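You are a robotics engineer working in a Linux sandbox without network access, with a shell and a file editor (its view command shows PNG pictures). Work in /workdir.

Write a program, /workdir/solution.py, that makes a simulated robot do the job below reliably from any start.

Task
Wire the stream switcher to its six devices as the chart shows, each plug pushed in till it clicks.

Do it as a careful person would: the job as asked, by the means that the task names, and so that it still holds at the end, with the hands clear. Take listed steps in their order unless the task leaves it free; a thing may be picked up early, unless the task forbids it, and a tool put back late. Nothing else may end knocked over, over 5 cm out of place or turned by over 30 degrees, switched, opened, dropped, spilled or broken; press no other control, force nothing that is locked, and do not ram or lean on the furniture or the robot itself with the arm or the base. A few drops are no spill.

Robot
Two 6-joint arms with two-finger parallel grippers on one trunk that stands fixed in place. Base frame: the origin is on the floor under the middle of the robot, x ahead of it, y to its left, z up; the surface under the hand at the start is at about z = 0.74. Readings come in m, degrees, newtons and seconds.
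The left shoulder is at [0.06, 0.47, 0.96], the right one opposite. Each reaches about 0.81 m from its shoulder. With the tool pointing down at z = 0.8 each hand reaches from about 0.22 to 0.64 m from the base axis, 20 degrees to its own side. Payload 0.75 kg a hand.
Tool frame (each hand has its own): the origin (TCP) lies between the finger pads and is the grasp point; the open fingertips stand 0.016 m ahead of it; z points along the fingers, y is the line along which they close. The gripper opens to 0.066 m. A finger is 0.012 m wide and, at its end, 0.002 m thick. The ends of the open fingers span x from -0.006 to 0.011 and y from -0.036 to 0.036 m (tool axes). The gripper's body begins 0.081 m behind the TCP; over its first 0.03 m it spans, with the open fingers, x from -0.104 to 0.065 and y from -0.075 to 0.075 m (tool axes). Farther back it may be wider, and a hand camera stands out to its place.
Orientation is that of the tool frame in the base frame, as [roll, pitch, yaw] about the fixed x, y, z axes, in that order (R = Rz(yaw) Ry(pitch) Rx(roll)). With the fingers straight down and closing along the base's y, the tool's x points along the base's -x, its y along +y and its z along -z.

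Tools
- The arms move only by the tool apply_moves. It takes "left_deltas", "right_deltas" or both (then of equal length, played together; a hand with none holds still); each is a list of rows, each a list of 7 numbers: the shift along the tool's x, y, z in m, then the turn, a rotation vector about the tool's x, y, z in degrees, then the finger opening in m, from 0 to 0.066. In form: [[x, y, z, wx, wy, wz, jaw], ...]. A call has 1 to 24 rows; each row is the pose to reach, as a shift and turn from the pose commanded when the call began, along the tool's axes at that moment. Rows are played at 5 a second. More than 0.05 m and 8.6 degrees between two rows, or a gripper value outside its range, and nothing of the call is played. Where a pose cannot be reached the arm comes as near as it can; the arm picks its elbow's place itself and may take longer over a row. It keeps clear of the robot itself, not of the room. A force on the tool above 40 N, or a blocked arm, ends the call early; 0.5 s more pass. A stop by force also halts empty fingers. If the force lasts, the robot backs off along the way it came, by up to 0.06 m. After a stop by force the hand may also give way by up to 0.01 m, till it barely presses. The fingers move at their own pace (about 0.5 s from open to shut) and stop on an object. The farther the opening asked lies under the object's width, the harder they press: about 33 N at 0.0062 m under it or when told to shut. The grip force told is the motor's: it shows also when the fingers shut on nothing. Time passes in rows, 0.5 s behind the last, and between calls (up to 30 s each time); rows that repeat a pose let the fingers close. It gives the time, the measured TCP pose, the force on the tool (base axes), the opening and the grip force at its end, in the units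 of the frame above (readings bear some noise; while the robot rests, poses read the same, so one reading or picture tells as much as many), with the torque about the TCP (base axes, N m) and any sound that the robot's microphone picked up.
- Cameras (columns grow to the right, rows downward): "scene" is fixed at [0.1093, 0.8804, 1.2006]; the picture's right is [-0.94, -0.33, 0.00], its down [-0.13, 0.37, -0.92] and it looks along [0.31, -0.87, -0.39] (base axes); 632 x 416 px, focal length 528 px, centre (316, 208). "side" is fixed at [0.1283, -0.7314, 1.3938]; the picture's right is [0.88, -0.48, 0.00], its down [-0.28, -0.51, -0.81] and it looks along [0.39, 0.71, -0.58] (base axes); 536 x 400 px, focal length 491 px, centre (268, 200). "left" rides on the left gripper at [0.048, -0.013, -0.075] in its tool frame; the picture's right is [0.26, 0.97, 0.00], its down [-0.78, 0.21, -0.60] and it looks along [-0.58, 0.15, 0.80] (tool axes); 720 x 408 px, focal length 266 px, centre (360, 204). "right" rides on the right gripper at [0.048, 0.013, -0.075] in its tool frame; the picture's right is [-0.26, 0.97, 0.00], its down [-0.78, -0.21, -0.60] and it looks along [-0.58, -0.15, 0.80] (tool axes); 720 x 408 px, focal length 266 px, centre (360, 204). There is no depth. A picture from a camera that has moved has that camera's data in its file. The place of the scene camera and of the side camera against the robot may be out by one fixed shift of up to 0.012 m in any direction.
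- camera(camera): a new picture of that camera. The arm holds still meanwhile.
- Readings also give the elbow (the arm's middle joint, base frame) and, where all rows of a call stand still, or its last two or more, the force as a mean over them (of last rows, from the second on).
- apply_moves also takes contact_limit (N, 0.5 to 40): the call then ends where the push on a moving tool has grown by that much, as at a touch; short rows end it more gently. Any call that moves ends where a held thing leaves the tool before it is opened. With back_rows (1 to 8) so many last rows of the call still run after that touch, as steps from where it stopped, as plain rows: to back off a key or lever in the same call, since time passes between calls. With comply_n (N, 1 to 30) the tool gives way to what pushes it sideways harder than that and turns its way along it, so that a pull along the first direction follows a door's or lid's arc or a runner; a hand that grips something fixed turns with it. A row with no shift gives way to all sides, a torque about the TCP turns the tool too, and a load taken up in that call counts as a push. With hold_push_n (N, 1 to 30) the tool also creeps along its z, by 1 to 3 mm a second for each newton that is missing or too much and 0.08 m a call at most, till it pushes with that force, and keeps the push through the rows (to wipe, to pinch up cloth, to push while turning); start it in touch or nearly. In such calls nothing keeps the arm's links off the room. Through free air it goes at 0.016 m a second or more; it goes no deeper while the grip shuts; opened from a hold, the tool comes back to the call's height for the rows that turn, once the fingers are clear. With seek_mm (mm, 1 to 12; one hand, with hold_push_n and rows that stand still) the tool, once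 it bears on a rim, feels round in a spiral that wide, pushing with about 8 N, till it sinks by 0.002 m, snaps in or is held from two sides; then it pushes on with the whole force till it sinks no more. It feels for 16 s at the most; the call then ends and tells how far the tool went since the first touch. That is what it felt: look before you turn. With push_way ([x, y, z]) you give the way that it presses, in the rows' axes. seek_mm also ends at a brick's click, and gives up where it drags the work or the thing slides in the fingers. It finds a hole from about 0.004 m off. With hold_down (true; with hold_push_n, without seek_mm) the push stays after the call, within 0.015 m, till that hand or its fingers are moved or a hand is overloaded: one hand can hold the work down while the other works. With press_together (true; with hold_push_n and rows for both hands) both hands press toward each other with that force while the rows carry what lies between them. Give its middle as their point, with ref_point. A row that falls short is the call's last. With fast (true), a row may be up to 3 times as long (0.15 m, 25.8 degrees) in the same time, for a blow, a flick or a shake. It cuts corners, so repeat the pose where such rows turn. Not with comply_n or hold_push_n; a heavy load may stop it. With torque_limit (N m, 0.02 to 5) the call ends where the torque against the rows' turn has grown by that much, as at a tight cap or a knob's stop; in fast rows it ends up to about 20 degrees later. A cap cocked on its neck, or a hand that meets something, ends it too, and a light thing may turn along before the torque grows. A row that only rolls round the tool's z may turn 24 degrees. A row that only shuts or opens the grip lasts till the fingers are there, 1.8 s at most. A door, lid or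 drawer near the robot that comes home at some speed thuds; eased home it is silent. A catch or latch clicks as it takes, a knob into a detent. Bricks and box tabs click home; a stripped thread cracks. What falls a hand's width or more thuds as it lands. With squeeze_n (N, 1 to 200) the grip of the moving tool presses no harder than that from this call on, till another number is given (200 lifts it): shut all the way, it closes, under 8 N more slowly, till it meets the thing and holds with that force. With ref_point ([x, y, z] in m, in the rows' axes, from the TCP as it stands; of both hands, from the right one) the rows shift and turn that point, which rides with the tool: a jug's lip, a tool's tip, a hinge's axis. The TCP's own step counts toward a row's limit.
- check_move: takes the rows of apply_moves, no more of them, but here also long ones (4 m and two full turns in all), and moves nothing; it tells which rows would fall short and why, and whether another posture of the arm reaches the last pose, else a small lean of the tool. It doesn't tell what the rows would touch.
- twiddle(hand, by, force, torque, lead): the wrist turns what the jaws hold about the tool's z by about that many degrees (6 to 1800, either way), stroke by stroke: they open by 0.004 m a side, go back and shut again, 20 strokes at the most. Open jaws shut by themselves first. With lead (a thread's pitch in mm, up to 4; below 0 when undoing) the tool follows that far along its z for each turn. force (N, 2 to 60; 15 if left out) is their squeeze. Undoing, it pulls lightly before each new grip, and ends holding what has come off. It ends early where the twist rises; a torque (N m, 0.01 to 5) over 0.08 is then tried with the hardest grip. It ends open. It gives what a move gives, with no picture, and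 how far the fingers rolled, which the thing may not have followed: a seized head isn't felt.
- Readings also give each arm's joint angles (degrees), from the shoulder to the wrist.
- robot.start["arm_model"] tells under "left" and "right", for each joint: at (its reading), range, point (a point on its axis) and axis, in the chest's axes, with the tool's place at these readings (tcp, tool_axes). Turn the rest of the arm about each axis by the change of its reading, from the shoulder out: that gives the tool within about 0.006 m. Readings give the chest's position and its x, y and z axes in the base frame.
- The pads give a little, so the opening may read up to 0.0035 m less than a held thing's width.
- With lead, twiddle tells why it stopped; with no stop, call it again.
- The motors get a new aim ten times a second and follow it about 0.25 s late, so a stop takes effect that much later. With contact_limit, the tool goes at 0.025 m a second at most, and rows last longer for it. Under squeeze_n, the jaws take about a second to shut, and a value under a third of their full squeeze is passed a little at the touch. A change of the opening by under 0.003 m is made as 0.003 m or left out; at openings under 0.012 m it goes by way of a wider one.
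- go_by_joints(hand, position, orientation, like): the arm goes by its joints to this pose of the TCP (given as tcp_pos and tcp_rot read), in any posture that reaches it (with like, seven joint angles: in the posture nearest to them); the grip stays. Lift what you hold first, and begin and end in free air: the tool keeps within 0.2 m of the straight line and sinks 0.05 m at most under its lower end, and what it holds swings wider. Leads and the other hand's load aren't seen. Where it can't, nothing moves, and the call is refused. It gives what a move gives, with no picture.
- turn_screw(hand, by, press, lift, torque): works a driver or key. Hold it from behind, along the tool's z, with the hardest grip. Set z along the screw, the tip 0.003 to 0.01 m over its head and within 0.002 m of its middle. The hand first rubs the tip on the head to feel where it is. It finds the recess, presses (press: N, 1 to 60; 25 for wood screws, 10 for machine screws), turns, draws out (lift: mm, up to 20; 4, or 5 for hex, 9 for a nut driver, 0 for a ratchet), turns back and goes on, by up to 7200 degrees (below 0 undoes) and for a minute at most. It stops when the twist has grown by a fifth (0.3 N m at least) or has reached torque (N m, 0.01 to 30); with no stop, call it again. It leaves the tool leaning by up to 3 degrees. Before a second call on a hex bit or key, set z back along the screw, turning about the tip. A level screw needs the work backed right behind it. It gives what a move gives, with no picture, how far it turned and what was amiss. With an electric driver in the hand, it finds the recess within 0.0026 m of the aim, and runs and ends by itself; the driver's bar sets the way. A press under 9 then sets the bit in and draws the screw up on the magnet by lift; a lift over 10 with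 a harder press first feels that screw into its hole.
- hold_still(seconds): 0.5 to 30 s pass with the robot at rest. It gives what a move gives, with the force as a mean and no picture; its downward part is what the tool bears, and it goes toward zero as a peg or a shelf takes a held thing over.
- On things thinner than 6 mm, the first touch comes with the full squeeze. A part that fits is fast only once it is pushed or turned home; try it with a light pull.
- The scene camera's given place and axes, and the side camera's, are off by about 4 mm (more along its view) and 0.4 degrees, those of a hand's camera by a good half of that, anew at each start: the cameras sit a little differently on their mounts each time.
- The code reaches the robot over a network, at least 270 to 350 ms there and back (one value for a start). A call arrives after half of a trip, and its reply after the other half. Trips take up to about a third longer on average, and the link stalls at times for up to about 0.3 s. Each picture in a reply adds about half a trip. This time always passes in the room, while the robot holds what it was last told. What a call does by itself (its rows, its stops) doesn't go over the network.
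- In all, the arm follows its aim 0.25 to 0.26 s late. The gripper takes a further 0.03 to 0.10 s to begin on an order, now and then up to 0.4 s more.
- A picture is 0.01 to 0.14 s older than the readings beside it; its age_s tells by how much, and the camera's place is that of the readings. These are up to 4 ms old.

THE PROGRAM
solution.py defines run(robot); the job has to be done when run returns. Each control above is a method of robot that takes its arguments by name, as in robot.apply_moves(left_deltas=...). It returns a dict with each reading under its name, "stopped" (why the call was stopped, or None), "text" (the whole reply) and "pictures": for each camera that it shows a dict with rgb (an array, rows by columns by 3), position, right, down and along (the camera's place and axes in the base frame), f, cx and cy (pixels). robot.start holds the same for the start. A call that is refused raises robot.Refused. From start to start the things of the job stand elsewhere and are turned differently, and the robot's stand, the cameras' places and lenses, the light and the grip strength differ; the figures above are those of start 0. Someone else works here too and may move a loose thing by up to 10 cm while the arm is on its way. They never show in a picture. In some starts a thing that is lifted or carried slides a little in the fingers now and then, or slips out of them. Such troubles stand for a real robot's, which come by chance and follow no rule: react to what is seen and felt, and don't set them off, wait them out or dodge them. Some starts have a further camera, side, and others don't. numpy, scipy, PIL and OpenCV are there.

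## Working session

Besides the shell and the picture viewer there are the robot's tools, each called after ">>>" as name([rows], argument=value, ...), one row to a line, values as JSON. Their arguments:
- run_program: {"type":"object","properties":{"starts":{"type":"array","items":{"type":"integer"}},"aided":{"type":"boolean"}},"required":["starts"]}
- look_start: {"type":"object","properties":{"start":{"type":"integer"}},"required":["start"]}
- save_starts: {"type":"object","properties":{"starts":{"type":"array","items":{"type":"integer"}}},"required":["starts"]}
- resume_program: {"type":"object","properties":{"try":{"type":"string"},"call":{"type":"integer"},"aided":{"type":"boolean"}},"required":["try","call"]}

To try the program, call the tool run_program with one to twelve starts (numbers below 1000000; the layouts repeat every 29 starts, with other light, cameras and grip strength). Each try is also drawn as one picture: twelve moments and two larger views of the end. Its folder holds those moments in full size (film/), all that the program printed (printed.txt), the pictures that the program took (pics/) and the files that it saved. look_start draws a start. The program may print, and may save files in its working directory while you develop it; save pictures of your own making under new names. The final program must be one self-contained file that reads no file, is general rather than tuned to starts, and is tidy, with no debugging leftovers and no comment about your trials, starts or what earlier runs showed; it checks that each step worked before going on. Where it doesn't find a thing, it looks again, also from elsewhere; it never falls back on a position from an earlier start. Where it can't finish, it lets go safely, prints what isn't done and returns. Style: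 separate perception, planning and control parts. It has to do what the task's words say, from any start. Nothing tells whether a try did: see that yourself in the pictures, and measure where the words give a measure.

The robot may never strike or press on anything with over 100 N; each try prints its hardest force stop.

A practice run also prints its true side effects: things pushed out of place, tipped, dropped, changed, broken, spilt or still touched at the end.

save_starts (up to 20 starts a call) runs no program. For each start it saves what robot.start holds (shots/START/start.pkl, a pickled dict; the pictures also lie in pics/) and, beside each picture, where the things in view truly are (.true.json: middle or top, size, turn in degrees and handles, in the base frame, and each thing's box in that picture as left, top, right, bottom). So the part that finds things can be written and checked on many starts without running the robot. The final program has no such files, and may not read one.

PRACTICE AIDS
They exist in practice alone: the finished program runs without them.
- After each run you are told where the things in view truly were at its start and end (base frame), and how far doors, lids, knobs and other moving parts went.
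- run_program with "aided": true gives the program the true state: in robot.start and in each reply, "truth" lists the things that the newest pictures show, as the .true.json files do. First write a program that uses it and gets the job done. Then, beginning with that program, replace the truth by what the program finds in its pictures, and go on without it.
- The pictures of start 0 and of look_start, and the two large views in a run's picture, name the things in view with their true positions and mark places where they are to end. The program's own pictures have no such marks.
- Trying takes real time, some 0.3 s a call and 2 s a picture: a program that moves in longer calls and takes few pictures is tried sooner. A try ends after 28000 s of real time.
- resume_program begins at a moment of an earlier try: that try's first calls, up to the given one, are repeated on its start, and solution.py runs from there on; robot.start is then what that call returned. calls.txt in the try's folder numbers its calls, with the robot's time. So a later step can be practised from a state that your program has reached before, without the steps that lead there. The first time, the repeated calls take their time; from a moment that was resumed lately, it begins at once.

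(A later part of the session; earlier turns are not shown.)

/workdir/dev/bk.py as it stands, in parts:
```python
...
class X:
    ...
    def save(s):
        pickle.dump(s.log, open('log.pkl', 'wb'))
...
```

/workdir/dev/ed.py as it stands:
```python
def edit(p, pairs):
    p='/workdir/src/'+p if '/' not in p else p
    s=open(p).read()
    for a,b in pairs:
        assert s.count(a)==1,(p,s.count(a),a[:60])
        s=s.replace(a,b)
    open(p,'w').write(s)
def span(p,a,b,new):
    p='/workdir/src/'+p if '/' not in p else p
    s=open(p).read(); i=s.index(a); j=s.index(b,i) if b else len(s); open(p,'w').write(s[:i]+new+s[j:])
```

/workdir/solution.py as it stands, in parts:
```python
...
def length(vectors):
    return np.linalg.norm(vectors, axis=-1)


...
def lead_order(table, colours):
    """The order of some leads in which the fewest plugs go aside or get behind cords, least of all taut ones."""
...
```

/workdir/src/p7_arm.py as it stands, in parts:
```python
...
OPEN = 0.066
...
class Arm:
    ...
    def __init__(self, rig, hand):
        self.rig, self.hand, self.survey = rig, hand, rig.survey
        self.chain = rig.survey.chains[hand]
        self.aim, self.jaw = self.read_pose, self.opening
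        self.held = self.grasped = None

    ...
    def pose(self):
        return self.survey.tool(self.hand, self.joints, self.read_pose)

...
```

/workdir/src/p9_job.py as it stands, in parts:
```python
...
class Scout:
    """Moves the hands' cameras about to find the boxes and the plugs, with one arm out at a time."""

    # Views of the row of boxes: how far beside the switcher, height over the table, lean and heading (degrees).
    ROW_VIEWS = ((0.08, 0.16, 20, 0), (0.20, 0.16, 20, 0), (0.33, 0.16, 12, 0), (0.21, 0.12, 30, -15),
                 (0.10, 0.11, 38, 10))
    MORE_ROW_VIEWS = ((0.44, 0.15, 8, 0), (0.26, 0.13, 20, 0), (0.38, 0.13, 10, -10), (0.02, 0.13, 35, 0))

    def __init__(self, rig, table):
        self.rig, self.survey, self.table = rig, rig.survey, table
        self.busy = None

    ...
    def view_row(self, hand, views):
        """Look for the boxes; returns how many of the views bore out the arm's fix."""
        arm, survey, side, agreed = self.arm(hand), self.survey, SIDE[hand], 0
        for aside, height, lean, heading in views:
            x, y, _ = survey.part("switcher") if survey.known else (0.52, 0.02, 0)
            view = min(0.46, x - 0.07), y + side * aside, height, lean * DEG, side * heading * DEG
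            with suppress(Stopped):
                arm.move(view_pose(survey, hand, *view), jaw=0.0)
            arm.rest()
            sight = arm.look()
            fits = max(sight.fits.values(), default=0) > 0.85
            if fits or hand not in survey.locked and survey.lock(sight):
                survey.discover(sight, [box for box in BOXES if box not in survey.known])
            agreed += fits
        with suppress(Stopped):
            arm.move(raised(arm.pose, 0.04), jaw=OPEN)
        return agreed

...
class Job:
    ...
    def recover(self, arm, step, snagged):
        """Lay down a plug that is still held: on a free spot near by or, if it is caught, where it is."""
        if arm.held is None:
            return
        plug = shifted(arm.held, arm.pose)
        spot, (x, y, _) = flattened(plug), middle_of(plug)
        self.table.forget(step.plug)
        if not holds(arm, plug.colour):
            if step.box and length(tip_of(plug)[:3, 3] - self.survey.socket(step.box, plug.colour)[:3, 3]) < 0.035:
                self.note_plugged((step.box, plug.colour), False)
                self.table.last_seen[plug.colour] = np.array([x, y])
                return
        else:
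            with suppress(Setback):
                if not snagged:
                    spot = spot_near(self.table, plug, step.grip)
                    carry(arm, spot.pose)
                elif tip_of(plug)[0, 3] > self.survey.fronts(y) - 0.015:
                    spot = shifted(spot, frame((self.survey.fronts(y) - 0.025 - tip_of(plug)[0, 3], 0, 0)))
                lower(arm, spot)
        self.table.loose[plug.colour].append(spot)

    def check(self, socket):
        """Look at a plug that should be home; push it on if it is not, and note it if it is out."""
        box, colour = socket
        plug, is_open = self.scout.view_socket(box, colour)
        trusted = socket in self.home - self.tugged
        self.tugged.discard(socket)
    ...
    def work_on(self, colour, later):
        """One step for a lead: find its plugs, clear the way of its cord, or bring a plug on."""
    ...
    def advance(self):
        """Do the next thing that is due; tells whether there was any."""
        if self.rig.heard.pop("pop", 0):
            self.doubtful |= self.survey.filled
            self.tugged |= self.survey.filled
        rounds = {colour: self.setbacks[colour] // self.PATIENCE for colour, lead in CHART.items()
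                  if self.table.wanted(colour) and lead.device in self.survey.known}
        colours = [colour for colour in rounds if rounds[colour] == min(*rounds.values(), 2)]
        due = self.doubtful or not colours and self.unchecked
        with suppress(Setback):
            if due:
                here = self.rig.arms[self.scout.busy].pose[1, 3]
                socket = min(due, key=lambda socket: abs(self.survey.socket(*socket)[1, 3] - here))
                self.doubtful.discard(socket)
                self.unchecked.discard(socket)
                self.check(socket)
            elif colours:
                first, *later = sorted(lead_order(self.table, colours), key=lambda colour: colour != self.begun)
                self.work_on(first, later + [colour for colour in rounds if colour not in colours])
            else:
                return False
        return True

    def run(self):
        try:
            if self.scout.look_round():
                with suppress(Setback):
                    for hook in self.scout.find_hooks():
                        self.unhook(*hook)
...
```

```bash
cd /workdir && python3 - <<'E'
import sys; sys.path.insert(0,'dev')
from ed import edit
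edit('p7_arm.py',[("self.aim, self.jaw = self.read_pose, self.opening","self.aim, self.jaw = self.read_pose, min(self.opening, OPEN)")])
edit('p9_job.py',[("""        with suppress(Setback):
            if due:
                here = self.rig.arms[self.scout.busy].pose[1, 3]
                socket = min(due, key=lambda socket: abs(self.survey.socket(*socket)[1, 3] - here))
                self.doubtful.discard(socket)
                self.unchecked.discard(socket)
                self.check(socket)
            elif colours:
                first, *later = sorted(lead_order(self.table, colours), key=lambda colour: colour != self.begun)
                self.work_on(first, later + [colour for colour in rounds if colour not in colours])
            else:
                return False
        return True
""","""        if due:
            here = self.rig.arms[self.scout.busy].pose[1, 3]
            socket = min(due, key=lambda socket: abs(self.survey.socket(*socket)[1, 3] - here))
            self.doubtful.discard(socket)
            self.unchecked.discard(socket)
            with suppress(Setback):
                self.check(socket)
        elif colours:
            first, *later = sorted(lead_order(self.table, colours), key=lambda colour: colour != self.begun)
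            try:
                self.work_on(first, later + [colour for colour in rounds if colour not in colours])
            except Setback:
                self.setbacks[first] += 1
        else:
            return False
        return True
"""),
("""    # Views of the row of boxes: how far""","""    # Where the cameras are pointed till the switcher has been found: straight ahead, at arm's length.
    AHEAD = (0.52, 0.02, 0)
    # Views of the row of boxes: how far"""),
("if survey.known else (0.52, 0.02, 0)","if survey.known else self.AHEAD"),
])
E
cat src/p*.py > solution.py && python3 -m py_compile solution.py && awk 'length>120' solution.py | wc -l && python3 -m pyflakes solution.py 2>&1 | head; grep -n "open(\|dbg\|pickle\|truth" solution.py; grep -n "#" solution.py | grep -v "^[0-9]*:# ---" | cut -c1-140; rm -rf old/src_026; cp -r src old/src_026; cp solution.py old/final_026.py
```

```text
0
python3.13: No module named pyflakes
160:# A box's frame lies in the middle of its socket plate, a plug's frame in the front face of its
161:# body; x is the way that a plug goes in, z is up. Sizes here are in millimetres.
186:# One finger as convex pieces in the tool frame, with y counted outward from its pad.
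536:        # A lit finger has edges within its outline too, so the fit begins at several places.
723:# A plug's state is its shift and turn about the middle of its body, and the blur (pixels) by
724:# which it looks thicker than it is. Its pose is in the base frame or, while held, in the tool's.
741:# share: how much of its outline a picture bears out; seen: how much is in view; engaged: its tip is in a socket.
937:    # The plan's height at the boxes and away from them: for leads that lie loose, and for plugged-in ones.
1116:# A cord is a list of knots. A knot's place is a plug-like frame on the cord that heads for the plug
1117:# from whose front its distance is counted.
1206:# Distances from a plug's front at which it can be held, with what each costs.
1347:# A plug is taken with a grip, with a gap beside it, drawn back by a pull and brought to a box or a spot.
1348:# With a grip for cords, plug and spot stand for the pinched place on a cord and for where it is dragged.
1605:    # A joint sags by so much per metre of lever, and sticks till its aim leads it by so much more.
1915:    # Sideways places and heights that are tried in turn; the tip's height is the less sure.
1954:            arm.rest()  # a click during a picture would go unheard
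2143:    # Where the cameras are pointed till the switcher has been found: straight ahead, at arm's length.
2145:    # Views of the row of boxes: how far beside the switcher, height over the table, lean and heading (degrees).
2261:    # After so many setbacks a lead waits for the others; after three times as many it is given up.
2269:        # Sockets whose plug has clicked; may have been pulled since; is to be looked at now; is to be looked at last.
```

>>> run_program(starts=[1006,1007,1008,1009,1010,1011,1012,1013,1014,1015,1016,1017])

```text
start 1006: the program ran to its end; ended at 1592 s after 1126 calls; force stops 0; side effects: none; picture: runs/026_start1006/film.png
truly, at the start (base frame, m): yellow lead middle [0.31, 0.13, 0.743]; yellow plug middle [0.399, 0.219, 0.746], turned -60.0 degrees; yellow plug middle [0.434, 0.158, 0.746], turned -61.0 degrees; red lead middle [0.266, -0.098, 0.743]; red plug middle [0.366, -0.023, 0.746], turned -69.0 degrees; red plug middle [0.391, -0.089, 0.746], turned -69.0 degrees; purple lead middle [0.32, 0.397, 0.743]; purple plug middle [0.455, 0.396, 0.747], turned -105.0 degrees; purple plug middle [0.436, 0.328, 0.747], turned -105.0 degrees; white lead middle [0.287, 0.014, 0.743]; white plug middle [0.381, 0.091, 0.746], turned -64.0 degrees; white plug middle [0.412, 0.033, 0.746], turned -69.0 degrees; blue lead middle [0.298, -0.275, 0.744]; blue plug middle [0.42, -0.311, 0.746], turned -123.0 degrees; blue plug middle [0.382, -0.37, 0.746], turned -123.0 degrees; green lead middle [0.261, -0.214, 0.743]
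truly, at the end (base frame, m): yellow lead middle [0.392, 0.196, 0.751]; yellow plug middle [0.492, 0.364, 0.764], turned -75.0 degrees; yellow plug middle [0.455, 0.08, 0.764], turned -79.0 degrees; red lead middle [0.376, 0.148, 0.752]; red plug middle [0.491, 0.278, 0.764], turned -87.0 degrees; red plug middle [0.459, 0.04, 0.764], turned -83.0 degrees; purple lead middle [0.368, 0.09, 0.75]; purple plug middle [0.506, 0.184, 0.764], turned -91.0 degrees; purple plug middle [0.475, -0.001, 0.764], turned -83.0 degrees; white lead middle [0.369, -0.137, 0.753]; white plug middle [0.47, -0.044, 0.764], turned -83.0 degrees; white plug middle [0.497, -0.211, 0.764], turned -90.0 degrees; blue lead middle [0.379, -0.208, 0.754]; blue plug middle [0.477, -0.086, 0.764], turned -82.0 degrees; blue plug middle [0.5, -0.325, 0.764], turned -91.0 degrees; green lead middle [0.388, -0.28, 0.753]

start 1007: the program ran to its end; ended at 1165 s after 770 calls; force stops 0; side effects: none; picture: runs/026_start1007/film.png
truly, at the start (base frame, m): yellow lead middle [0.33, 0.177, 0.743]; yellow plug middle [0.448, 0.221, 0.746], turned -85.0 degrees; yellow plug middle [0.454, 0.151, 0.746], turned -85.0 degrees; red lead middle [0.316, -0.104, 0.743]; red plug middle [0.427, -0.047, 0.746], turned -79.0 degrees; red plug middle [0.44, -0.116, 0.746], turned -79.0 degrees; purple lead middle [0.279, 0.285, 0.743]; purple plug middle [0.383, 0.37, 0.747], turned -66.0 degrees; purple plug middle [0.411, 0.306, 0.747], turned -66.0 degrees; white lead middle [0.28, 0.042, 0.743]; white plug middle [0.376, 0.121, 0.746], turned -67.0 degrees; white plug middle [0.404, 0.057, 0.746], turned -67.0 degrees; blue lead middle [0.329, -0.459, 0.743]; blue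 plug middle [0.416, -0.366, 0.746], turned -59.0 degrees; blue plug middle [0.452, -0.426, 0.746], turned -59.0 degrees; green lead middle [0.321, -0.298, 0.743]
truly, at the end (base frame, m): yellow lead middle [0.396, 0.246, 0.75]; yellow plug middle [0.499, 0.393, 0.763], turned -90.0 degrees; yellow plug middle [0.484, 0.096, 0.764], turned -91.0 degrees; red lead middle [0.38, 0.16, 0.752]; red plug middle [0.492, 0.28, 0.764], turned -89.0 degrees; red plug middle [0.482, 0.054, 0.764], turned -91.0 degrees; purple lead middle [0.374, 0.097, 0.751]; purple plug middle [0.508, 0.174, 0.764], turned -90.0 degrees; purple plug middle [0.493, 0.011, 0.764], turned -90.0 degrees; white lead middle [0.375, -0.122, 0.749]; white plug middle [0.482, -0.031, 0.764], turned -90.0 degrees; white plug middle [0.497, -0.214, 0.763], turned -93.0 degrees; blue lead middle [0.384, -0.201, 0.753]; blue plug middle [0.485, -0.073, 0.764], turned -89.0 degrees; blue plug middle [0.499, -0.324, 0.764], turned -91.0 degrees; green lead middle [0.394, -0.267, 0.751]

start 1008: the program ran to its end; ended at 1162 s after 819 calls; force stops 0; side effects: none; picture: runs/026_start1008/film.png
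truly, at the start (base frame, m): yellow lead middle [0.361, 0.172, 0.743]; yellow plug middle [0.493, 0.175, 0.746], turned -119.0 degrees; yellow plug middle [0.459, 0.114, 0.746], turned -119.0 degrees; red lead middle [0.292, -0.155, 0.744]; red plug middle [0.409, -0.085, 0.746], turned -69.0 degrees; red plug middle [0.407, -0.172, 0.746], turned -76.0 degrees; purple lead middle [0.299, 0.256, 0.743]; purple plug middle [0.429, 0.292, 0.747], turned -89.0 degrees; purple plug middle [0.429, 0.222, 0.747], turned -89.0 degrees; white lead middle [0.355, 0.015, 0.743]; white plug middle [0.47, 0.063, 0.746], turned -83.0 degrees; white plug middle [0.478, -0.006, 0.746], turned -83.0 degrees; blue lead middle [0.3, -0.394, 0.743]; blue plug middle [0.421, -0.356, 0.746], turned -89.0 degrees; blue plug middle [0.423, -0.426, 0.746], turned -89.0 degrees; green lead middle [0.356, -0.232, 0.743]
truly, at the end (base frame, m): yellow lead middle [0.445, 0.189, 0.75]; yellow plug middle [0.549, 0.338, 0.763], turned -89.0 degrees; yellow plug middle [0.534, 0.046, 0.764], turned -91.0 degrees; red lead middle [0.436, 0.107, 0.752]; red plug middle [0.542, 0.23, 0.763], turned -90.0 degrees; red plug middle [0.532, 0.003, 0.764], turned -91.0 degrees; purple lead middle [0.424, 0.05, 0.751]; purple plug middle [0.557, 0.13, 0.764], turned -90.0 degrees; purple plug middle [0.543, -0.039, 0.764], turned -90.0 degrees; white lead middle [0.425, -0.171, 0.75]; white plug middle [0.532, -0.081, 0.764], turned -90.0 degrees; white plug middle [0.546, -0.263, 0.763], turned -94.0 degrees; blue lead middle [0.435, -0.255, 0.752]; blue plug middle [0.535, -0.123, 0.764], turned -89.0 degrees; blue plug middle [0.55, -0.375, 0.764], turned -91.0 degrees; green lead middle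 [0.447, -0.321, 0.751]

start 1009: the program ran to its end; ended at 1388 s after 945 calls; force stops 0; side effects: none; picture: runs/026_start1009/film.png
truly, at the start (base frame, m): yellow lead middle [0.276, 0.179, 0.743]; yellow plug middle [0.359, 0.274, 0.746], turned -57.0 degrees; yellow plug middle [0.398, 0.216, 0.746], turned -57.0 degrees; red lead middle [0.268, -0.069, 0.744]; red plug middle [0.372, 0.001, 0.746], turned -72.0 degrees; red plug middle [0.391, -0.061, 0.746], turned -71.0 degrees; purple lead middle [0.301, 0.5, 0.743]; purple plug middle [0.428, 0.456, 0.747], turned -124.0 degrees; purple plug middle [0.389, 0.398, 0.747], turned -124.0 degrees; white lead middle [0.255, 0.102, 0.745]; white plug middle [0.372, 0.143, 0.747], turned -89.0 degrees; white plug middle [0.377, 0.072, 0.746], turned -86.0 degrees; blue lead middle [0.285, -0.339, 0.743]; blue plug middle [0.385, -0.26, 0.746], turned -68.0 degrees; blue plug middle [0.411, -0.325, 0.746], turned -68.0 degrees; green lead middle [0.294, -0.145, 0.744]
truly, at the end (base frame, m): yellow lead middle [0.392, 0.293, 0.75]; yellow plug middle [0.499, 0.435, 0.764], turned -89.0 degrees; yellow plug middle [0.484, 0.15, 0.764], turned -91.0 degrees; red lead middle [0.376, 0.218, 0.752]; red plug middle [0.492, 0.329, 0.763], turned -88.0 degrees; red plug middle [0.482, 0.108, 0.764], turned -91.0 degrees; purple lead middle [0.374, 0.154, 0.751]; purple plug middle [0.508, 0.23, 0.764], turned -90.0 degrees; purple plug middle [0.493, 0.065, 0.764], turned -90.0 degrees; white lead middle [0.375, -0.074, 0.749]; white plug middle [0.482, 0.022, 0.763], turned -87.0 degrees; white plug middle [0.497, -0.165, 0.763], turned -92.0 degrees; blue lead middle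 [0.392, -0.166, 0.752]; blue plug middle [0.485, -0.019, 0.764], turned -89.0 degrees; blue plug middle [0.5, -0.275, 0.764], turned -90.0 degrees; green lead middle [0.398, -0.212, 0.754]

start 1010: the program ran to its end; ended at 1198 s after 849 calls; force stops 1, the hardest at 40 N; side effects: none; picture: runs/026_start1010/film.png
truly, at the start (base frame, m): yellow lead middle [0.303, 0.326, 0.743]; yellow plug middle [0.422, 0.37, 0.746], turned -85.0 degrees; yellow plug middle [0.427, 0.301, 0.746], turned -85.0 degrees; red lead middle [0.265, 0.07, 0.743]; red plug middle [0.387, 0.094, 0.746], turned -95.0 degrees; red plug middle [0.38, 0.024, 0.746], turned -95.0 degrees; purple lead middle [0.254, 0.473, 0.743]; purple plug middle [0.378, 0.525, 0.747], turned -82.0 degrees; purple plug middle [0.387, 0.455, 0.747], turned -83.0 degrees; white lead middle [0.301, 0.248, 0.745]; white plug middle [0.424, 0.229, 0.746], turned -116.0 degrees; white plug middle [0.394, 0.166, 0.746], turned -115.0 degrees; blue lead middle [0.296, -0.15, 0.743]; blue plug middle [0.418, -0.185, 0.746], turned -121.0 degrees; blue plug middle [0.381, -0.242, 0.746], turned -122.0 degrees; green lead middle [0.27, -0.161, 0.746]
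truly, at the end (base frame, m): yellow lead middle [0.397, 0.402, 0.75]; yellow plug middle [0.499, 0.552, 0.764], turned -87.0 degrees; yellow plug middle [0.483, 0.25, 0.764], turned -92.0 degrees; red lead middle [0.376, 0.316, 0.752]; red plug middle [0.491, 0.429, 0.764], turned -88.0 degrees; red plug middle [0.482, 0.208, 0.763], turned -92.0 degrees; purple lead middle [0.373, 0.252, 0.751]; purple plug middle [0.507, 0.33, 0.764], turned -90.0 degrees; purple plug middle [0.493, 0.165, 0.764], turned -90.0 degrees; white lead middle [0.376, 0.03, 0.749]; white plug middle [0.481, 0.121, 0.763], turned -85.0 degrees; white plug middle [0.497, -0.065, 0.763], turned -90.0 degrees; blue lead middle [0.385, -0.052, 0.755]; blue plug middle [0.485, 0.08, 0.764], turned -89.0 degrees; blue plug middle [0.5, -0.174, 0.764], turned -91.0 degrees; green lead middle [0.403, -0.115, 0.764]

start 1011: the program ran to its end; ended at 1512 s after 1012 calls; force stops 1, the hardest at 40 N; side effects: none; picture: runs/026_start1011/film.png
truly, at the start (base frame, m): yellow lead middle [0.317, 0.286, 0.744]; yellow plug middle [0.415, 0.365, 0.746], turned -65.0 degrees; yellow plug middle [0.444, 0.302, 0.747], turned -70.0 degrees; red lead middle [0.3, 0.095, 0.743]; red plug middle [0.419, 0.132, 0.746], turned -89.0 degrees; red plug middle [0.42, 0.062, 0.746], turned -89.0 degrees; purple lead middle [0.322, 0.503, 0.743]; purple plug middle [0.455, 0.516, 0.747], turned -99.0 degrees; purple plug middle [0.444, 0.447, 0.747], turned -99.0 degrees; white lead middle [0.334, 0.223, 0.744]; white plug middle [0.451, 0.252, 0.746], turned -90.0 degrees; white plug middle [0.455, 0.183, 0.746], turned -93.0 degrees; blue lead middle [0.31, -0.155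, 0.743]; blue plug middle [0.437, -0.145, 0.746], turned -101.0 degrees; blue plug middle [0.423, -0.213, 0.746], turned -101.0 degrees; green lead middle [0.307, -0.049, 0.743]
truly, at the end (base frame, m): yellow lead middle [0.447, 0.394, 0.754]; yellow plug middle [0.548, 0.541, 0.764], turned -91.0 degrees; yellow plug middle [0.532, 0.275, 0.764], turned -99.0 degrees; red lead middle [0.441, 0.316, 0.761]; red plug middle [0.538, 0.45, 0.763], turned -90.0 degrees; red plug middle [0.523, 0.234, 0.764], turned -99.0 degrees; purple lead middle [0.452, 0.356, 0.764]; purple plug middle [0.534, 0.38, 0.764], turned -122.0 degrees; purple plug middle [0.527, 0.191, 0.764], turned -100.0 degrees; white lead middle [0.441, 0.081, 0.755]; white plug middle [0.509, 0.155, 0.764], turned -109.0 degrees; white plug middle [0.547, -0.065, 0.764], turned -91.0 degrees; blue lead middle [0.431, -0.035, 0.749]; blue plug middle [0.505, 0.109, 0.764], turned -99.0 degrees; blue plug middle [0.549, -0.174, 0.764], turned -91.0 degrees; green lead middle [0.444, -0.101, 0.752]

start 1012: the program ran to its end; ended at 1267 s after 887 calls; force stops 0; side effects: none; picture: runs/026_start1012/film.png
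truly, at the start (base frame, m): yellow lead middle [0.322, 0.181, 0.743]; yellow plug middle [0.447, 0.197, 0.746], turned -99.0 degrees; yellow plug middle [0.436, 0.128, 0.746], turned -99.0 degrees; red lead middle [0.328, -0.165, 0.743]; red plug middle [0.44, -0.11, 0.746], turned -80.0 degrees; red plug middle [0.452, -0.18, 0.746], turned -80.0 degrees; purple lead middle [0.347, 0.377, 0.743]; purple plug middle [0.48, 0.357, 0.747], turned -113.0 degrees; purple plug middle [0.452, 0.293, 0.747], turned -113.0 degrees; white lead middle [0.352, 0.036, 0.743]; white plug middle [0.469, 0.079, 0.746], turned -86.0 degrees; white plug middle [0.474, 0.009, 0.746], turned -86.0 degrees; blue lead middle [0.285, -0.389, 0.743]; blue plug middle [0.412, -0.385, 0.746], turned -104.0 degrees; blue plug middle [0.395, -0.453, 0.746], turned -104.0 degrees; green lead middle [0.357, -0.317, 0.743]
truly, at the end (base frame, m): yellow lead middle [0.444, 0.191, 0.75]; yellow plug middle [0.549, 0.334, 0.764], turned -89.0 degrees; yellow plug middle [0.534, 0.045, 0.764], turned -91.0 degrees; red lead middle [0.429, 0.11, 0.752]; red plug middle [0.541, 0.23, 0.764], turned -89.0 degrees; red plug middle [0.532, 0.004, 0.764], turned -91.0 degrees; purple lead middle [0.424, 0.051, 0.751]; purple plug middle [0.557, 0.127, 0.764], turned -92.0 degrees; purple plug middle [0.543, -0.039, 0.764], turned -90.0 degrees; white lead middle [0.425, -0.173, 0.75]; white plug middle [0.532, -0.081, 0.764], turned -90.0 degrees; white plug middle [0.547, -0.264, 0.764], turned -92.0 degrees; blue lead middle [0.438, -0.266, 0.754]; blue plug middle [0.534, -0.123, 0.764], turned -89.0 degrees; blue plug middle [0.546, -0.387, 0.764], turned -86.0 degrees; green lead middle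 [0.447, -0.315, 0.752]

start 1013: the program ran to its end; ended at 1383 s after 923 calls; force stops 0; side effects: none; picture: runs/026_start1013/film.png
truly, at the start (base frame, m): yellow lead middle [0.337, 0.223, 0.744]; yellow plug middle [0.436, 0.301, 0.746], turned -66.0 degrees; yellow plug middle [0.464, 0.238, 0.746], turned -69.0 degrees; red lead middle [0.304, 0.003, 0.743]; red plug middle [0.427, 0.024, 0.746], turned -96.0 degrees; red plug middle [0.419, -0.046, 0.746], turned -96.0 degrees; purple lead middle [0.309, 0.331, 0.743]; purple plug middle [0.406, 0.425, 0.747], turned -61.0 degrees; purple plug middle [0.44, 0.363, 0.747], turned -61.0 degrees; white lead middle [0.346, 0.122, 0.743]; white plug middle [0.47, 0.139, 0.746], turned -99.0 degrees; white plug middle [0.459, 0.069, 0.746], turned -99.0 degrees; blue lead middle [0.262, -0.341, 0.742]; blue plug middle [0.352, -0.251, 0.746], turned -61.0 degrees; blue plug middle [0.386, -0.312, 0.746], turned -61.0 degrees; green lead middle [0.381, -0.236, 0.743]
truly, at the end (base frame, m): yellow lead middle [0.445, 0.294, 0.752]; yellow plug middle [0.549, 0.439, 0.764], turned -90.0 degrees; yellow plug middle [0.534, 0.146, 0.764], turned -91.0 degrees; red lead middle [0.426, 0.214, 0.752]; red plug middle [0.541, 0.328, 0.764], turned -85.0 degrees; red plug middle [0.532, 0.104, 0.764], turned -91.0 degrees; purple lead middle [0.424, 0.147, 0.75]; purple plug middle [0.558, 0.225, 0.764], turned -90.0 degrees; purple plug middle [0.542, 0.062, 0.764], turned -90.0 degrees; white lead middle [0.425, -0.077, 0.75]; white plug middle [0.532, 0.02, 0.764], turned -89.0 degrees; white plug middle [0.547, -0.165, 0.764], turned -91.0 degrees; blue lead middle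 [0.435, -0.155, 0.752]; blue plug middle [0.535, -0.023, 0.764], turned -89.0 degrees; blue plug middle [0.55, -0.275, 0.764], turned -91.0 degrees; green lead middle [0.45, -0.223, 0.752]

start 1014: the program ran to its end; ended at 1331 s after 863 calls; force stops 0; side effects: none; picture: runs/026_start1014/film.png
truly, at the start (base frame, m): yellow lead middle [0.333, 0.277, 0.743]; yellow plug middle [0.467, 0.258, 0.746], turned -113.0 degrees; yellow plug middle [0.421, 0.197, 0.746], turned -111.0 degrees; red lead middle [0.372, -0.011, 0.743]; red plug middle [0.496, -0.028, 0.746], turned -114.0 degrees; red plug middle [0.467, -0.092, 0.746], turned -114.0 degrees; purple lead middle [0.329, 0.311, 0.746]; purple plug middle [0.404, 0.412, 0.747], turned -57.0 degrees; purple plug middle [0.463, 0.363, 0.747], turned -59.0 degrees; white lead middle [0.37, 0.153, 0.743]; white plug middle [0.493, 0.135, 0.746], turned -114.0 degrees; white plug middle [0.464, 0.072, 0.746], turned -114.0 degrees; blue lead middle [0.36, -0.376, 0.743]; blue plug middle [0.476, -0.326, 0.746], turned -83.0 degrees; blue plug middle [0.485, -0.396, 0.746], turned -83.0 degrees; green lead middle [0.324, -0.154, 0.743]
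truly, at the end (base frame, m): yellow lead middle [0.442, 0.289, 0.75]; yellow plug middle [0.549, 0.432, 0.764], turned -88.0 degrees; yellow plug middle [0.534, 0.146, 0.764], turned -92.0 degrees; red lead middle [0.427, 0.214, 0.752]; red plug middle [0.542, 0.329, 0.763], turned -88.0 degrees; red plug middle [0.532, 0.104, 0.764], turned -91.0 degrees; purple lead middle [0.424, 0.153, 0.751]; purple plug middle [0.556, 0.233, 0.764], turned -91.0 degrees; purple plug middle [0.543, 0.061, 0.764], turned -90.0 degrees; white lead middle [0.425, -0.071, 0.75]; white plug middle [0.532, 0.019, 0.764], turned -90.0 degrees; white plug middle [0.547, -0.163, 0.764], turned -90.0 degrees; blue lead middle [0.435, -0.153, 0.752]; blue plug middle [0.535, -0.023, 0.764], turned -90.0 degrees; blue plug middle [0.549, -0.276, 0.764], turned -91.0 degrees; green lead middle [0.447, -0.219, 0.75]

start 1015: the program ran to its end; ended at 1336 s after 919 calls; force stops 1, the hardest at 40 N; side effects: none; picture: runs/026_start1015/film.png
truly, at the start (base frame, m): yellow lead middle [0.346, 0.283, 0.744]; yellow plug middle [0.47, 0.308, 0.746], turned -94.0 degrees; yellow plug middle [0.465, 0.238, 0.746], turned -94.0 degrees; red lead middle [0.343, -0.02, 0.743]; red plug middle [0.464, 0.012, 0.746], turned -92.0 degrees; red plug middle [0.462, -0.058, 0.746], turned -92.0 degrees; purple lead middle [0.334, 0.357, 0.744]; purple plug middle [0.452, 0.421, 0.747], turned -76.0 degrees; purple plug middle [0.469, 0.353, 0.747], turned -77.0 degrees; white lead middle [0.319, 0.136, 0.743]; white plug middle [0.437, 0.177, 0.746], turned -87.0 degrees; white plug middle [0.441, 0.107, 0.746], turned -87.0 degrees; blue lead middle [0.36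, -0.312, 0.743]; blue plug middle [0.485, -0.29, 0.746], turned -96.0 degrees; blue plug middle [0.477, -0.36, 0.746], turned -96.0 degrees; green lead middle [0.388, -0.141, 0.743]
truly, at the end (base frame, m): yellow lead middle [0.445, 0.293, 0.75]; yellow plug middle [0.549, 0.437, 0.764], turned -90.0 degrees; yellow plug middle [0.534, 0.146, 0.764], turned -91.0 degrees; red lead middle [0.427, 0.216, 0.753]; red plug middle [0.542, 0.329, 0.764], turned -88.0 degrees; red plug middle [0.532, 0.103, 0.764], turned -90.0 degrees; purple lead middle [0.424, 0.152, 0.751]; purple plug middle [0.558, 0.233, 0.764], turned -90.0 degrees; purple plug middle [0.542, 0.061, 0.764], turned -90.0 degrees; white lead middle [0.425, -0.078, 0.751]; white plug middle [0.532, 0.019, 0.764], turned -89.0 degrees; white plug middle [0.547, -0.165, 0.764], turned -90.0 degrees; blue lead middle [0.435, -0.154, 0.752]; blue plug middle [0.535, -0.023, 0.764], turned -89.0 degrees; blue plug middle [0.55, -0.274, 0.764], turned -91.0 degrees; green lead middle [0.447, -0.221, 0.751]

start 1016: the program ran to its end; ended at 2079 s after 1432 calls; force stops 1, the hardest at 40 N; side effects: none; picture: runs/026_start1016/film.png
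truly, at the start (base frame, m): yellow lead middle [0.319, 0.2, 0.744]; yellow plug middle [0.438, 0.203, 0.746], turned -106.0 degrees; yellow plug middle [0.433, 0.133, 0.746], turned -107.0 degrees; red lead middle [0.359, -0.12, 0.743]; red plug middle [0.477, -0.08, 0.746], turned -88.0 degrees; red plug middle [0.48, -0.15, 0.746], turned -88.0 degrees; purple lead middle [0.311, 0.301, 0.745]; purple plug middle [0.443, 0.341, 0.747], turned -88.0 degrees; purple plug middle [0.437, 0.271, 0.747], turned -85.0 degrees; white lead middle [0.348, 0.064, 0.743]; white plug middle [0.472, 0.076, 0.746], turned -101.0 degrees; white plug middle [0.459, 0.007, 0.746], turned -101.0 degrees; blue lead middle [0.375, -0.453, 0.743]; blue plug middle [0.48, -0.383, 0.746], turned -72.0 degrees; blue plug middle [0.502, -0.45, 0.746], turned -72.0 degrees; green lead middle [0.362, -0.299, 0.743]
truly, at the end (base frame, m): yellow lead middle [0.45, 0.186, 0.752]; yellow plug middle [0.549, 0.339, 0.764], turned -89.0 degrees; yellow plug middle [0.534, 0.03, 0.764], turned -90.0 degrees; red lead middle [0.429, 0.106, 0.75]; red plug middle [0.542, 0.229, 0.764], turned -87.0 degrees; red plug middle [0.532, -0.01, 0.764], turned -93.0 degrees; purple lead middle [0.431, 0.004, 0.752]; purple plug middle [0.554, 0.12, 0.764], turned -86.0 degrees; purple plug middle [0.542, -0.054, 0.764], turned -90.0 degrees; white lead middle [0.435, -0.155, 0.753]; white plug middle [0.531, -0.095, 0.764], turned -93.0 degrees; white plug middle [0.547, -0.265, 0.764], turned -91.0 degrees; blue lead middle [0.432, -0.259, 0.75]; blue plug middle [0.534, -0.138, 0.764], turned -89.0 degrees; blue plug middle [0.55, -0.375, 0.764], turned -91.0 degrees; green lead middle [0.441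, -0.329, 0.751]

start 1017: the program ran to its end; ended at 1207 s after 811 calls; force stops 0; side effects: none; picture: runs/026_start1017/film.png
truly, at the start (base frame, m): yellow lead middle [0.347, 0.16, 0.743]; yellow plug middle [0.456, 0.218, 0.746], turned -80.0 degrees; yellow plug middle [0.476, 0.151, 0.746], turned -79.0 degrees; red lead middle [0.321, -0.1, 0.745]; red plug middle [0.441, -0.06, 0.747], turned -89.0 degrees; red plug middle [0.441, -0.134, 0.746], turned -90.0 degrees; purple lead middle [0.338, 0.238, 0.745]; purple plug middle [0.426, 0.342, 0.747], turned -56.0 degrees; purple plug middle [0.463, 0.281, 0.747], turned -53.0 degrees; white lead middle [0.34, -0.026, 0.743]; white plug middle [0.423, 0.065, 0.746], turned -60.0 degrees; white plug middle [0.462, 0.006, 0.746], turned -60.0 degrees; blue lead middle [0.267, -0.333, 0.742]; blue plug middle [0.389, -0.366, 0.746], turned -121.0 degrees; blue plug middle [0.353, -0.426, 0.746], turned -122.0 degrees; green lead middle [0.365, -0.257, 0.743]
truly, at the end (base frame, m): yellow lead middle [0.444, 0.192, 0.751]; yellow plug middle [0.549, 0.338, 0.763], turned -89.0 degrees; yellow plug middle [0.534, 0.046, 0.764], turned -91.0 degrees; red lead middle [0.428, 0.11, 0.752]; red plug middle [0.542, 0.229, 0.764], turned -89.0 degrees; red plug middle [0.532, 0.004, 0.764], turned -92.0 degrees; purple lead middle [0.425, 0.049, 0.749]; purple plug middle [0.558, 0.13, 0.764], turned -90.0 degrees; purple plug middle [0.543, -0.039, 0.764], turned -90.0 degrees; white lead middle [0.424, -0.175, 0.75]; white plug middle [0.532, -0.082, 0.764], turned -89.0 degrees; white plug middle [0.547, -0.264, 0.763], turned -93.0 degrees; blue lead middle [0.434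, -0.255, 0.752]; blue plug middle [0.534, -0.123, 0.764], turned -89.0 degrees; blue plug middle [0.549, -0.375, 0.764], turned -91.0 degrees; green lead middle [0.445, -0.319, 0.751]
```

```bash
cd /workdir; for s in $(seq 1006 1017); do echo "--$s [$(cat runs/026_start$s/printed.txt)] snaps $(grep -c snap runs/026_start$s/calls.txt) pops $(grep -c pop runs/026_start$s/calls.txt)"; done; sed -n 200,206p runs/026_start1011/calls.txt | cut -c1-250
```

```text
--1006 [] snaps 0 pops 0
--1007 [] snaps 0 pops 0
--1008 [] snaps 0 pops 0
--1009 [] snaps 0 pops 0
--1010 [] snaps 0 pops 0
--1011 [] snaps 0 pops 0
--1012 [] snaps 0 pops 0
--1013 [] snaps 0 pops 0
--1014 [] snaps 0 pops 0
--1015 [] snaps 0 pops 0
--1016 [] snaps 0 pops 0
--1017 [] snaps 0 pops 0
200 290.4 s apply_moves
201 290.7 s camera
202 292.2 s apply_moves
203 292.7 s camera
204 295.8 s apply_moves
205 296.1 s camera
206 298.7 s apply_moves
```

View /workdir/runs/026_start1011/film.png

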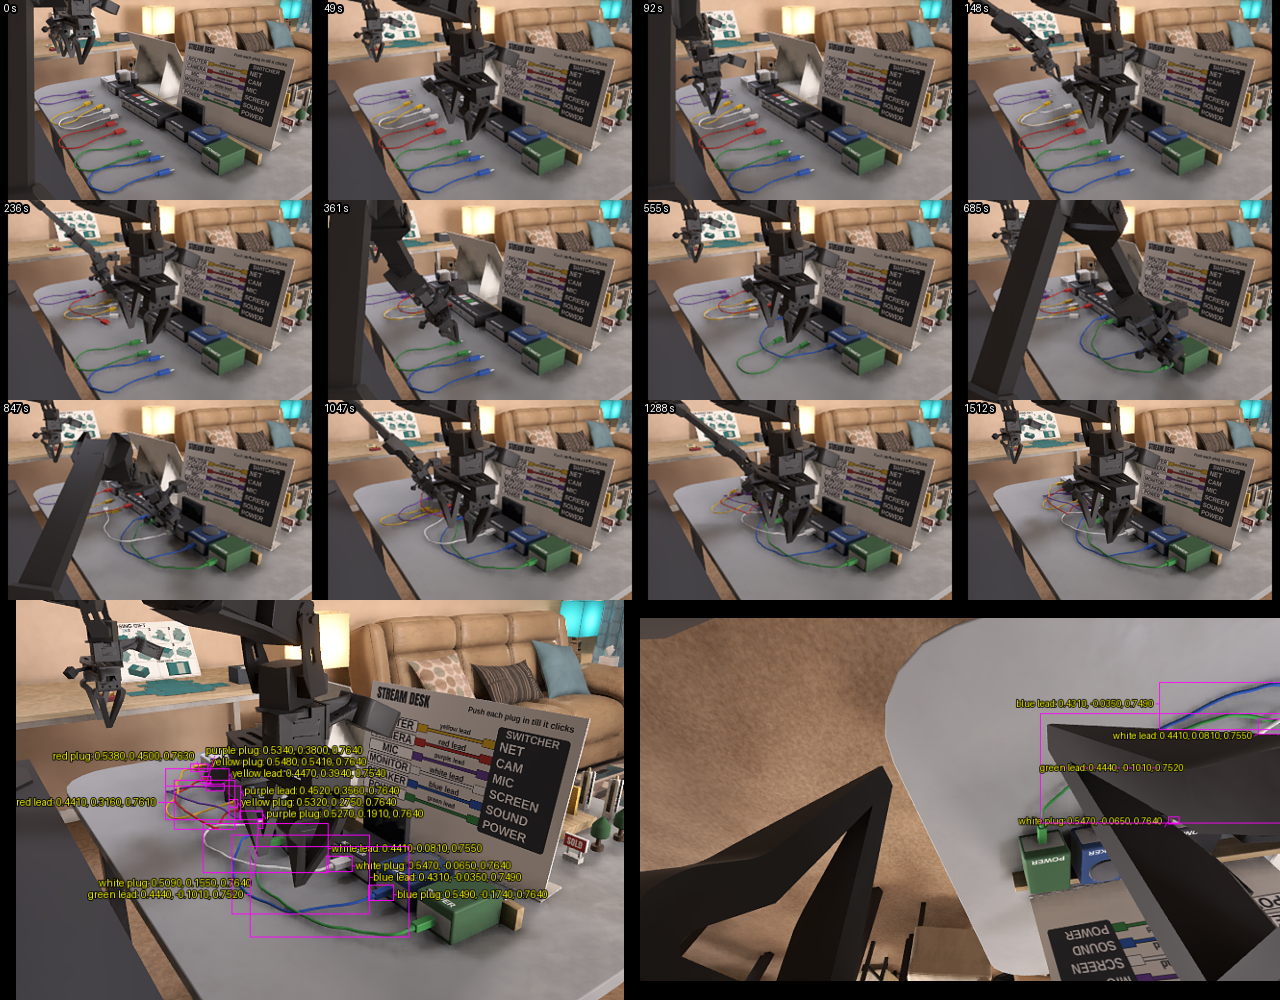

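View /workdir/runs/026_start1006/film.png

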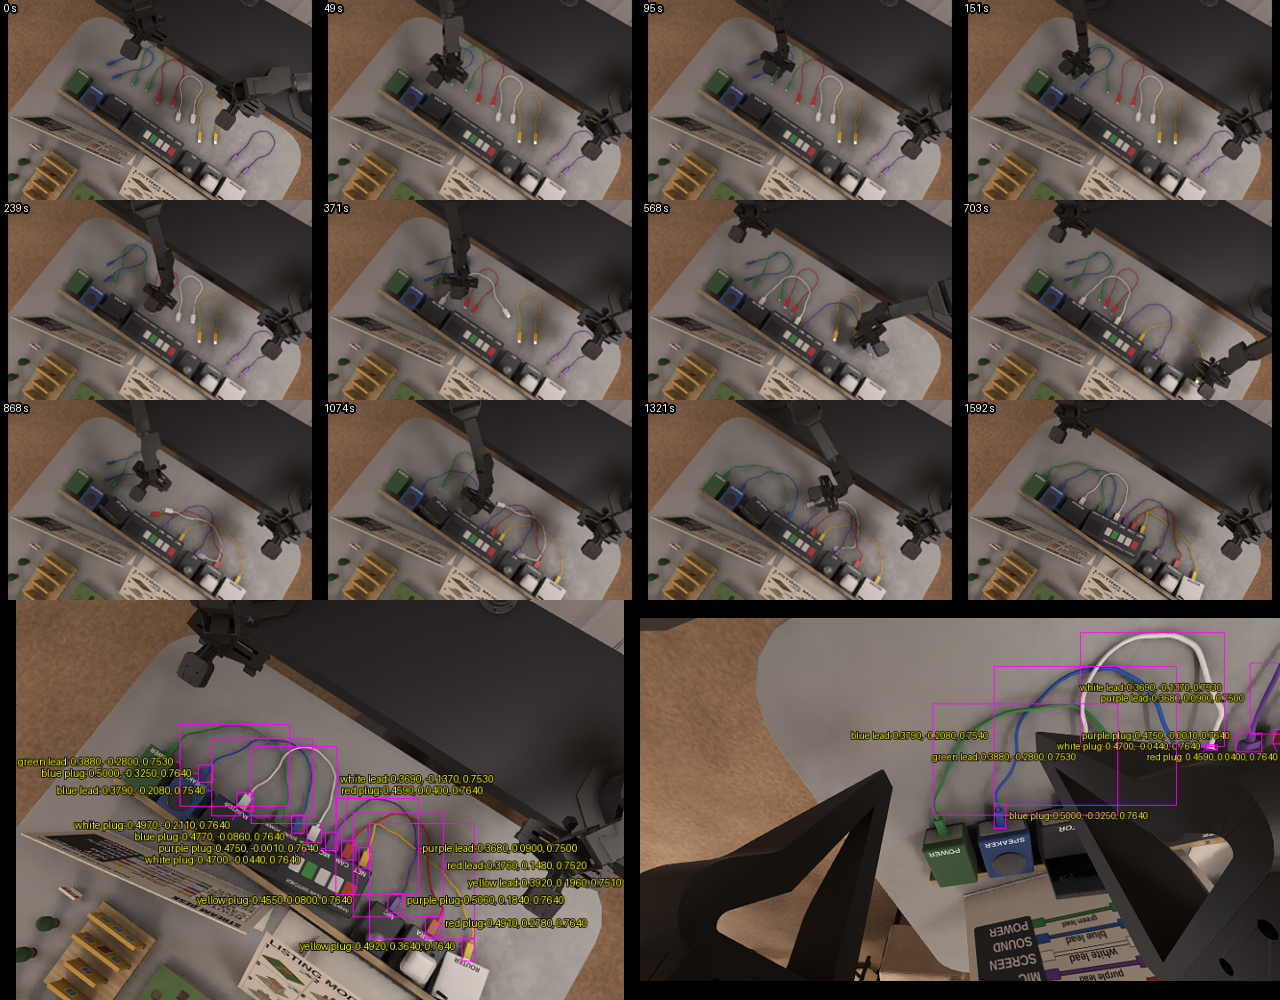

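```bash
cd /workdir && cat > dev/last.py <<'E'
import sys,glob,cv2,numpy as np
from PIL import Image
cols,scale=int(sys.argv[1]),float(sys.argv[2]); tiles=[]
for a in sys.argv[3:]:
    run,sl=a.split(':',1)
    F=sorted(f for f in glob.glob(f'/workdir/runs/{run}/pics/*.png') if not f.split('/')[-1].startswith('000'))
    idx=eval(f'np.r_[{sl}]')
    for i in idx:
        t=cv2.resize(np.array(Image.open(F[i]).convert('RGB')),None,fx=scale,fy=scale,interpolation=cv2.INTER_AREA)
        cv2.putText(t,run[9:]+' '+F[i].split('/')[-1][:-4],(2,12),0,0.42,(255,255,0),1); tiles.append(t)
    print(run,len(F))
while len(tiles)%cols: tiles.append(np.zeros_like(tiles[0]))
Image.fromarray(np.vstack([np.hstack(tiles[i:i+cols]) for i in range(0,len(tiles),cols)])).save('/workdir/view/a.png')
E
python3 dev/last.py 4 0.55 026_start1011:-16:0
```

```text
026_start1011 280
```

View /workdir/view/a.png

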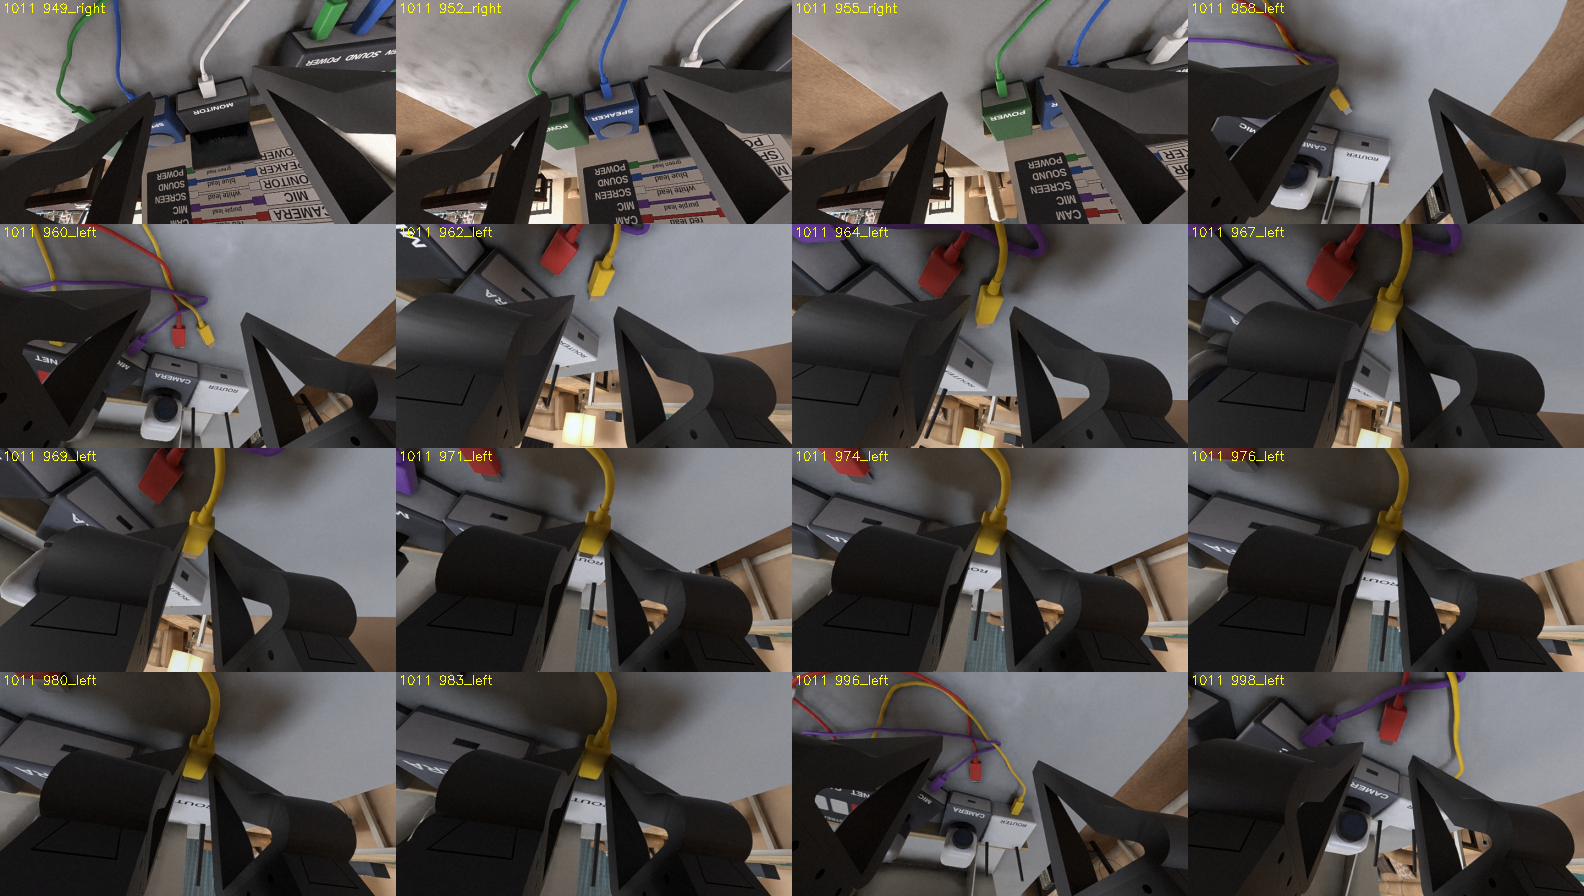

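```bash
cd /workdir && sed -i "s/startswith('000'))$/startswith('000')); F.sort(key=lambda f:int(f.split('\/')[-1].split('_')[0]))/" dev/last.py && cat > dev/scans.py <<'E'
# overview pictures (camera high) of a hook-free run
import sys,glob,cv2,json,numpy as np
from PIL import Image
cols,scale,run,lo,hi=int(sys.argv[1]),float(sys.argv[2]),sys.argv[3],int(sys.argv[4]),int(sys.argv[5]); tiles=[]
hand=sys.argv[6] if len(sys.argv)>6 else ''; zmin=float(sys.argv[7]) if len(sys.argv)>7 else 0.96
F=sorted(glob.glob(f'/workdir/runs/{run}/pics/*{hand}.png'),key=lambda f:int(f.split('/')[-1].split('_')[0]))
for f in F:
    n=int(f.split('/')[-1].split('_')[0])
    if lo<=n<=hi and json.load(open(f[:-3]+'json'))['position'][2]>zmin:
        t=cv2.resize(np.array(Image.open(f).convert('RGB')),None,fx=scale,fy=scale,interpolation=cv2.INTER_AREA)
        cv2.putText(t,f.split('/')[-1][:-4],(2,12),0,0.42,(255,0,0),1); tiles.append(t)
print(len(tiles))
while len(tiles)%cols: tiles.append(np.zeros_like(tiles[0]))
Image.fromarray(np.vstack([np.hstack(tiles[i:i+cols]) for i in range(0,len(tiles),cols)])).save('/workdir/view/a.png')
E
python3 dev/scans.py 5 0.44 026_start1011 60 1012 left
```

```text
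24
```

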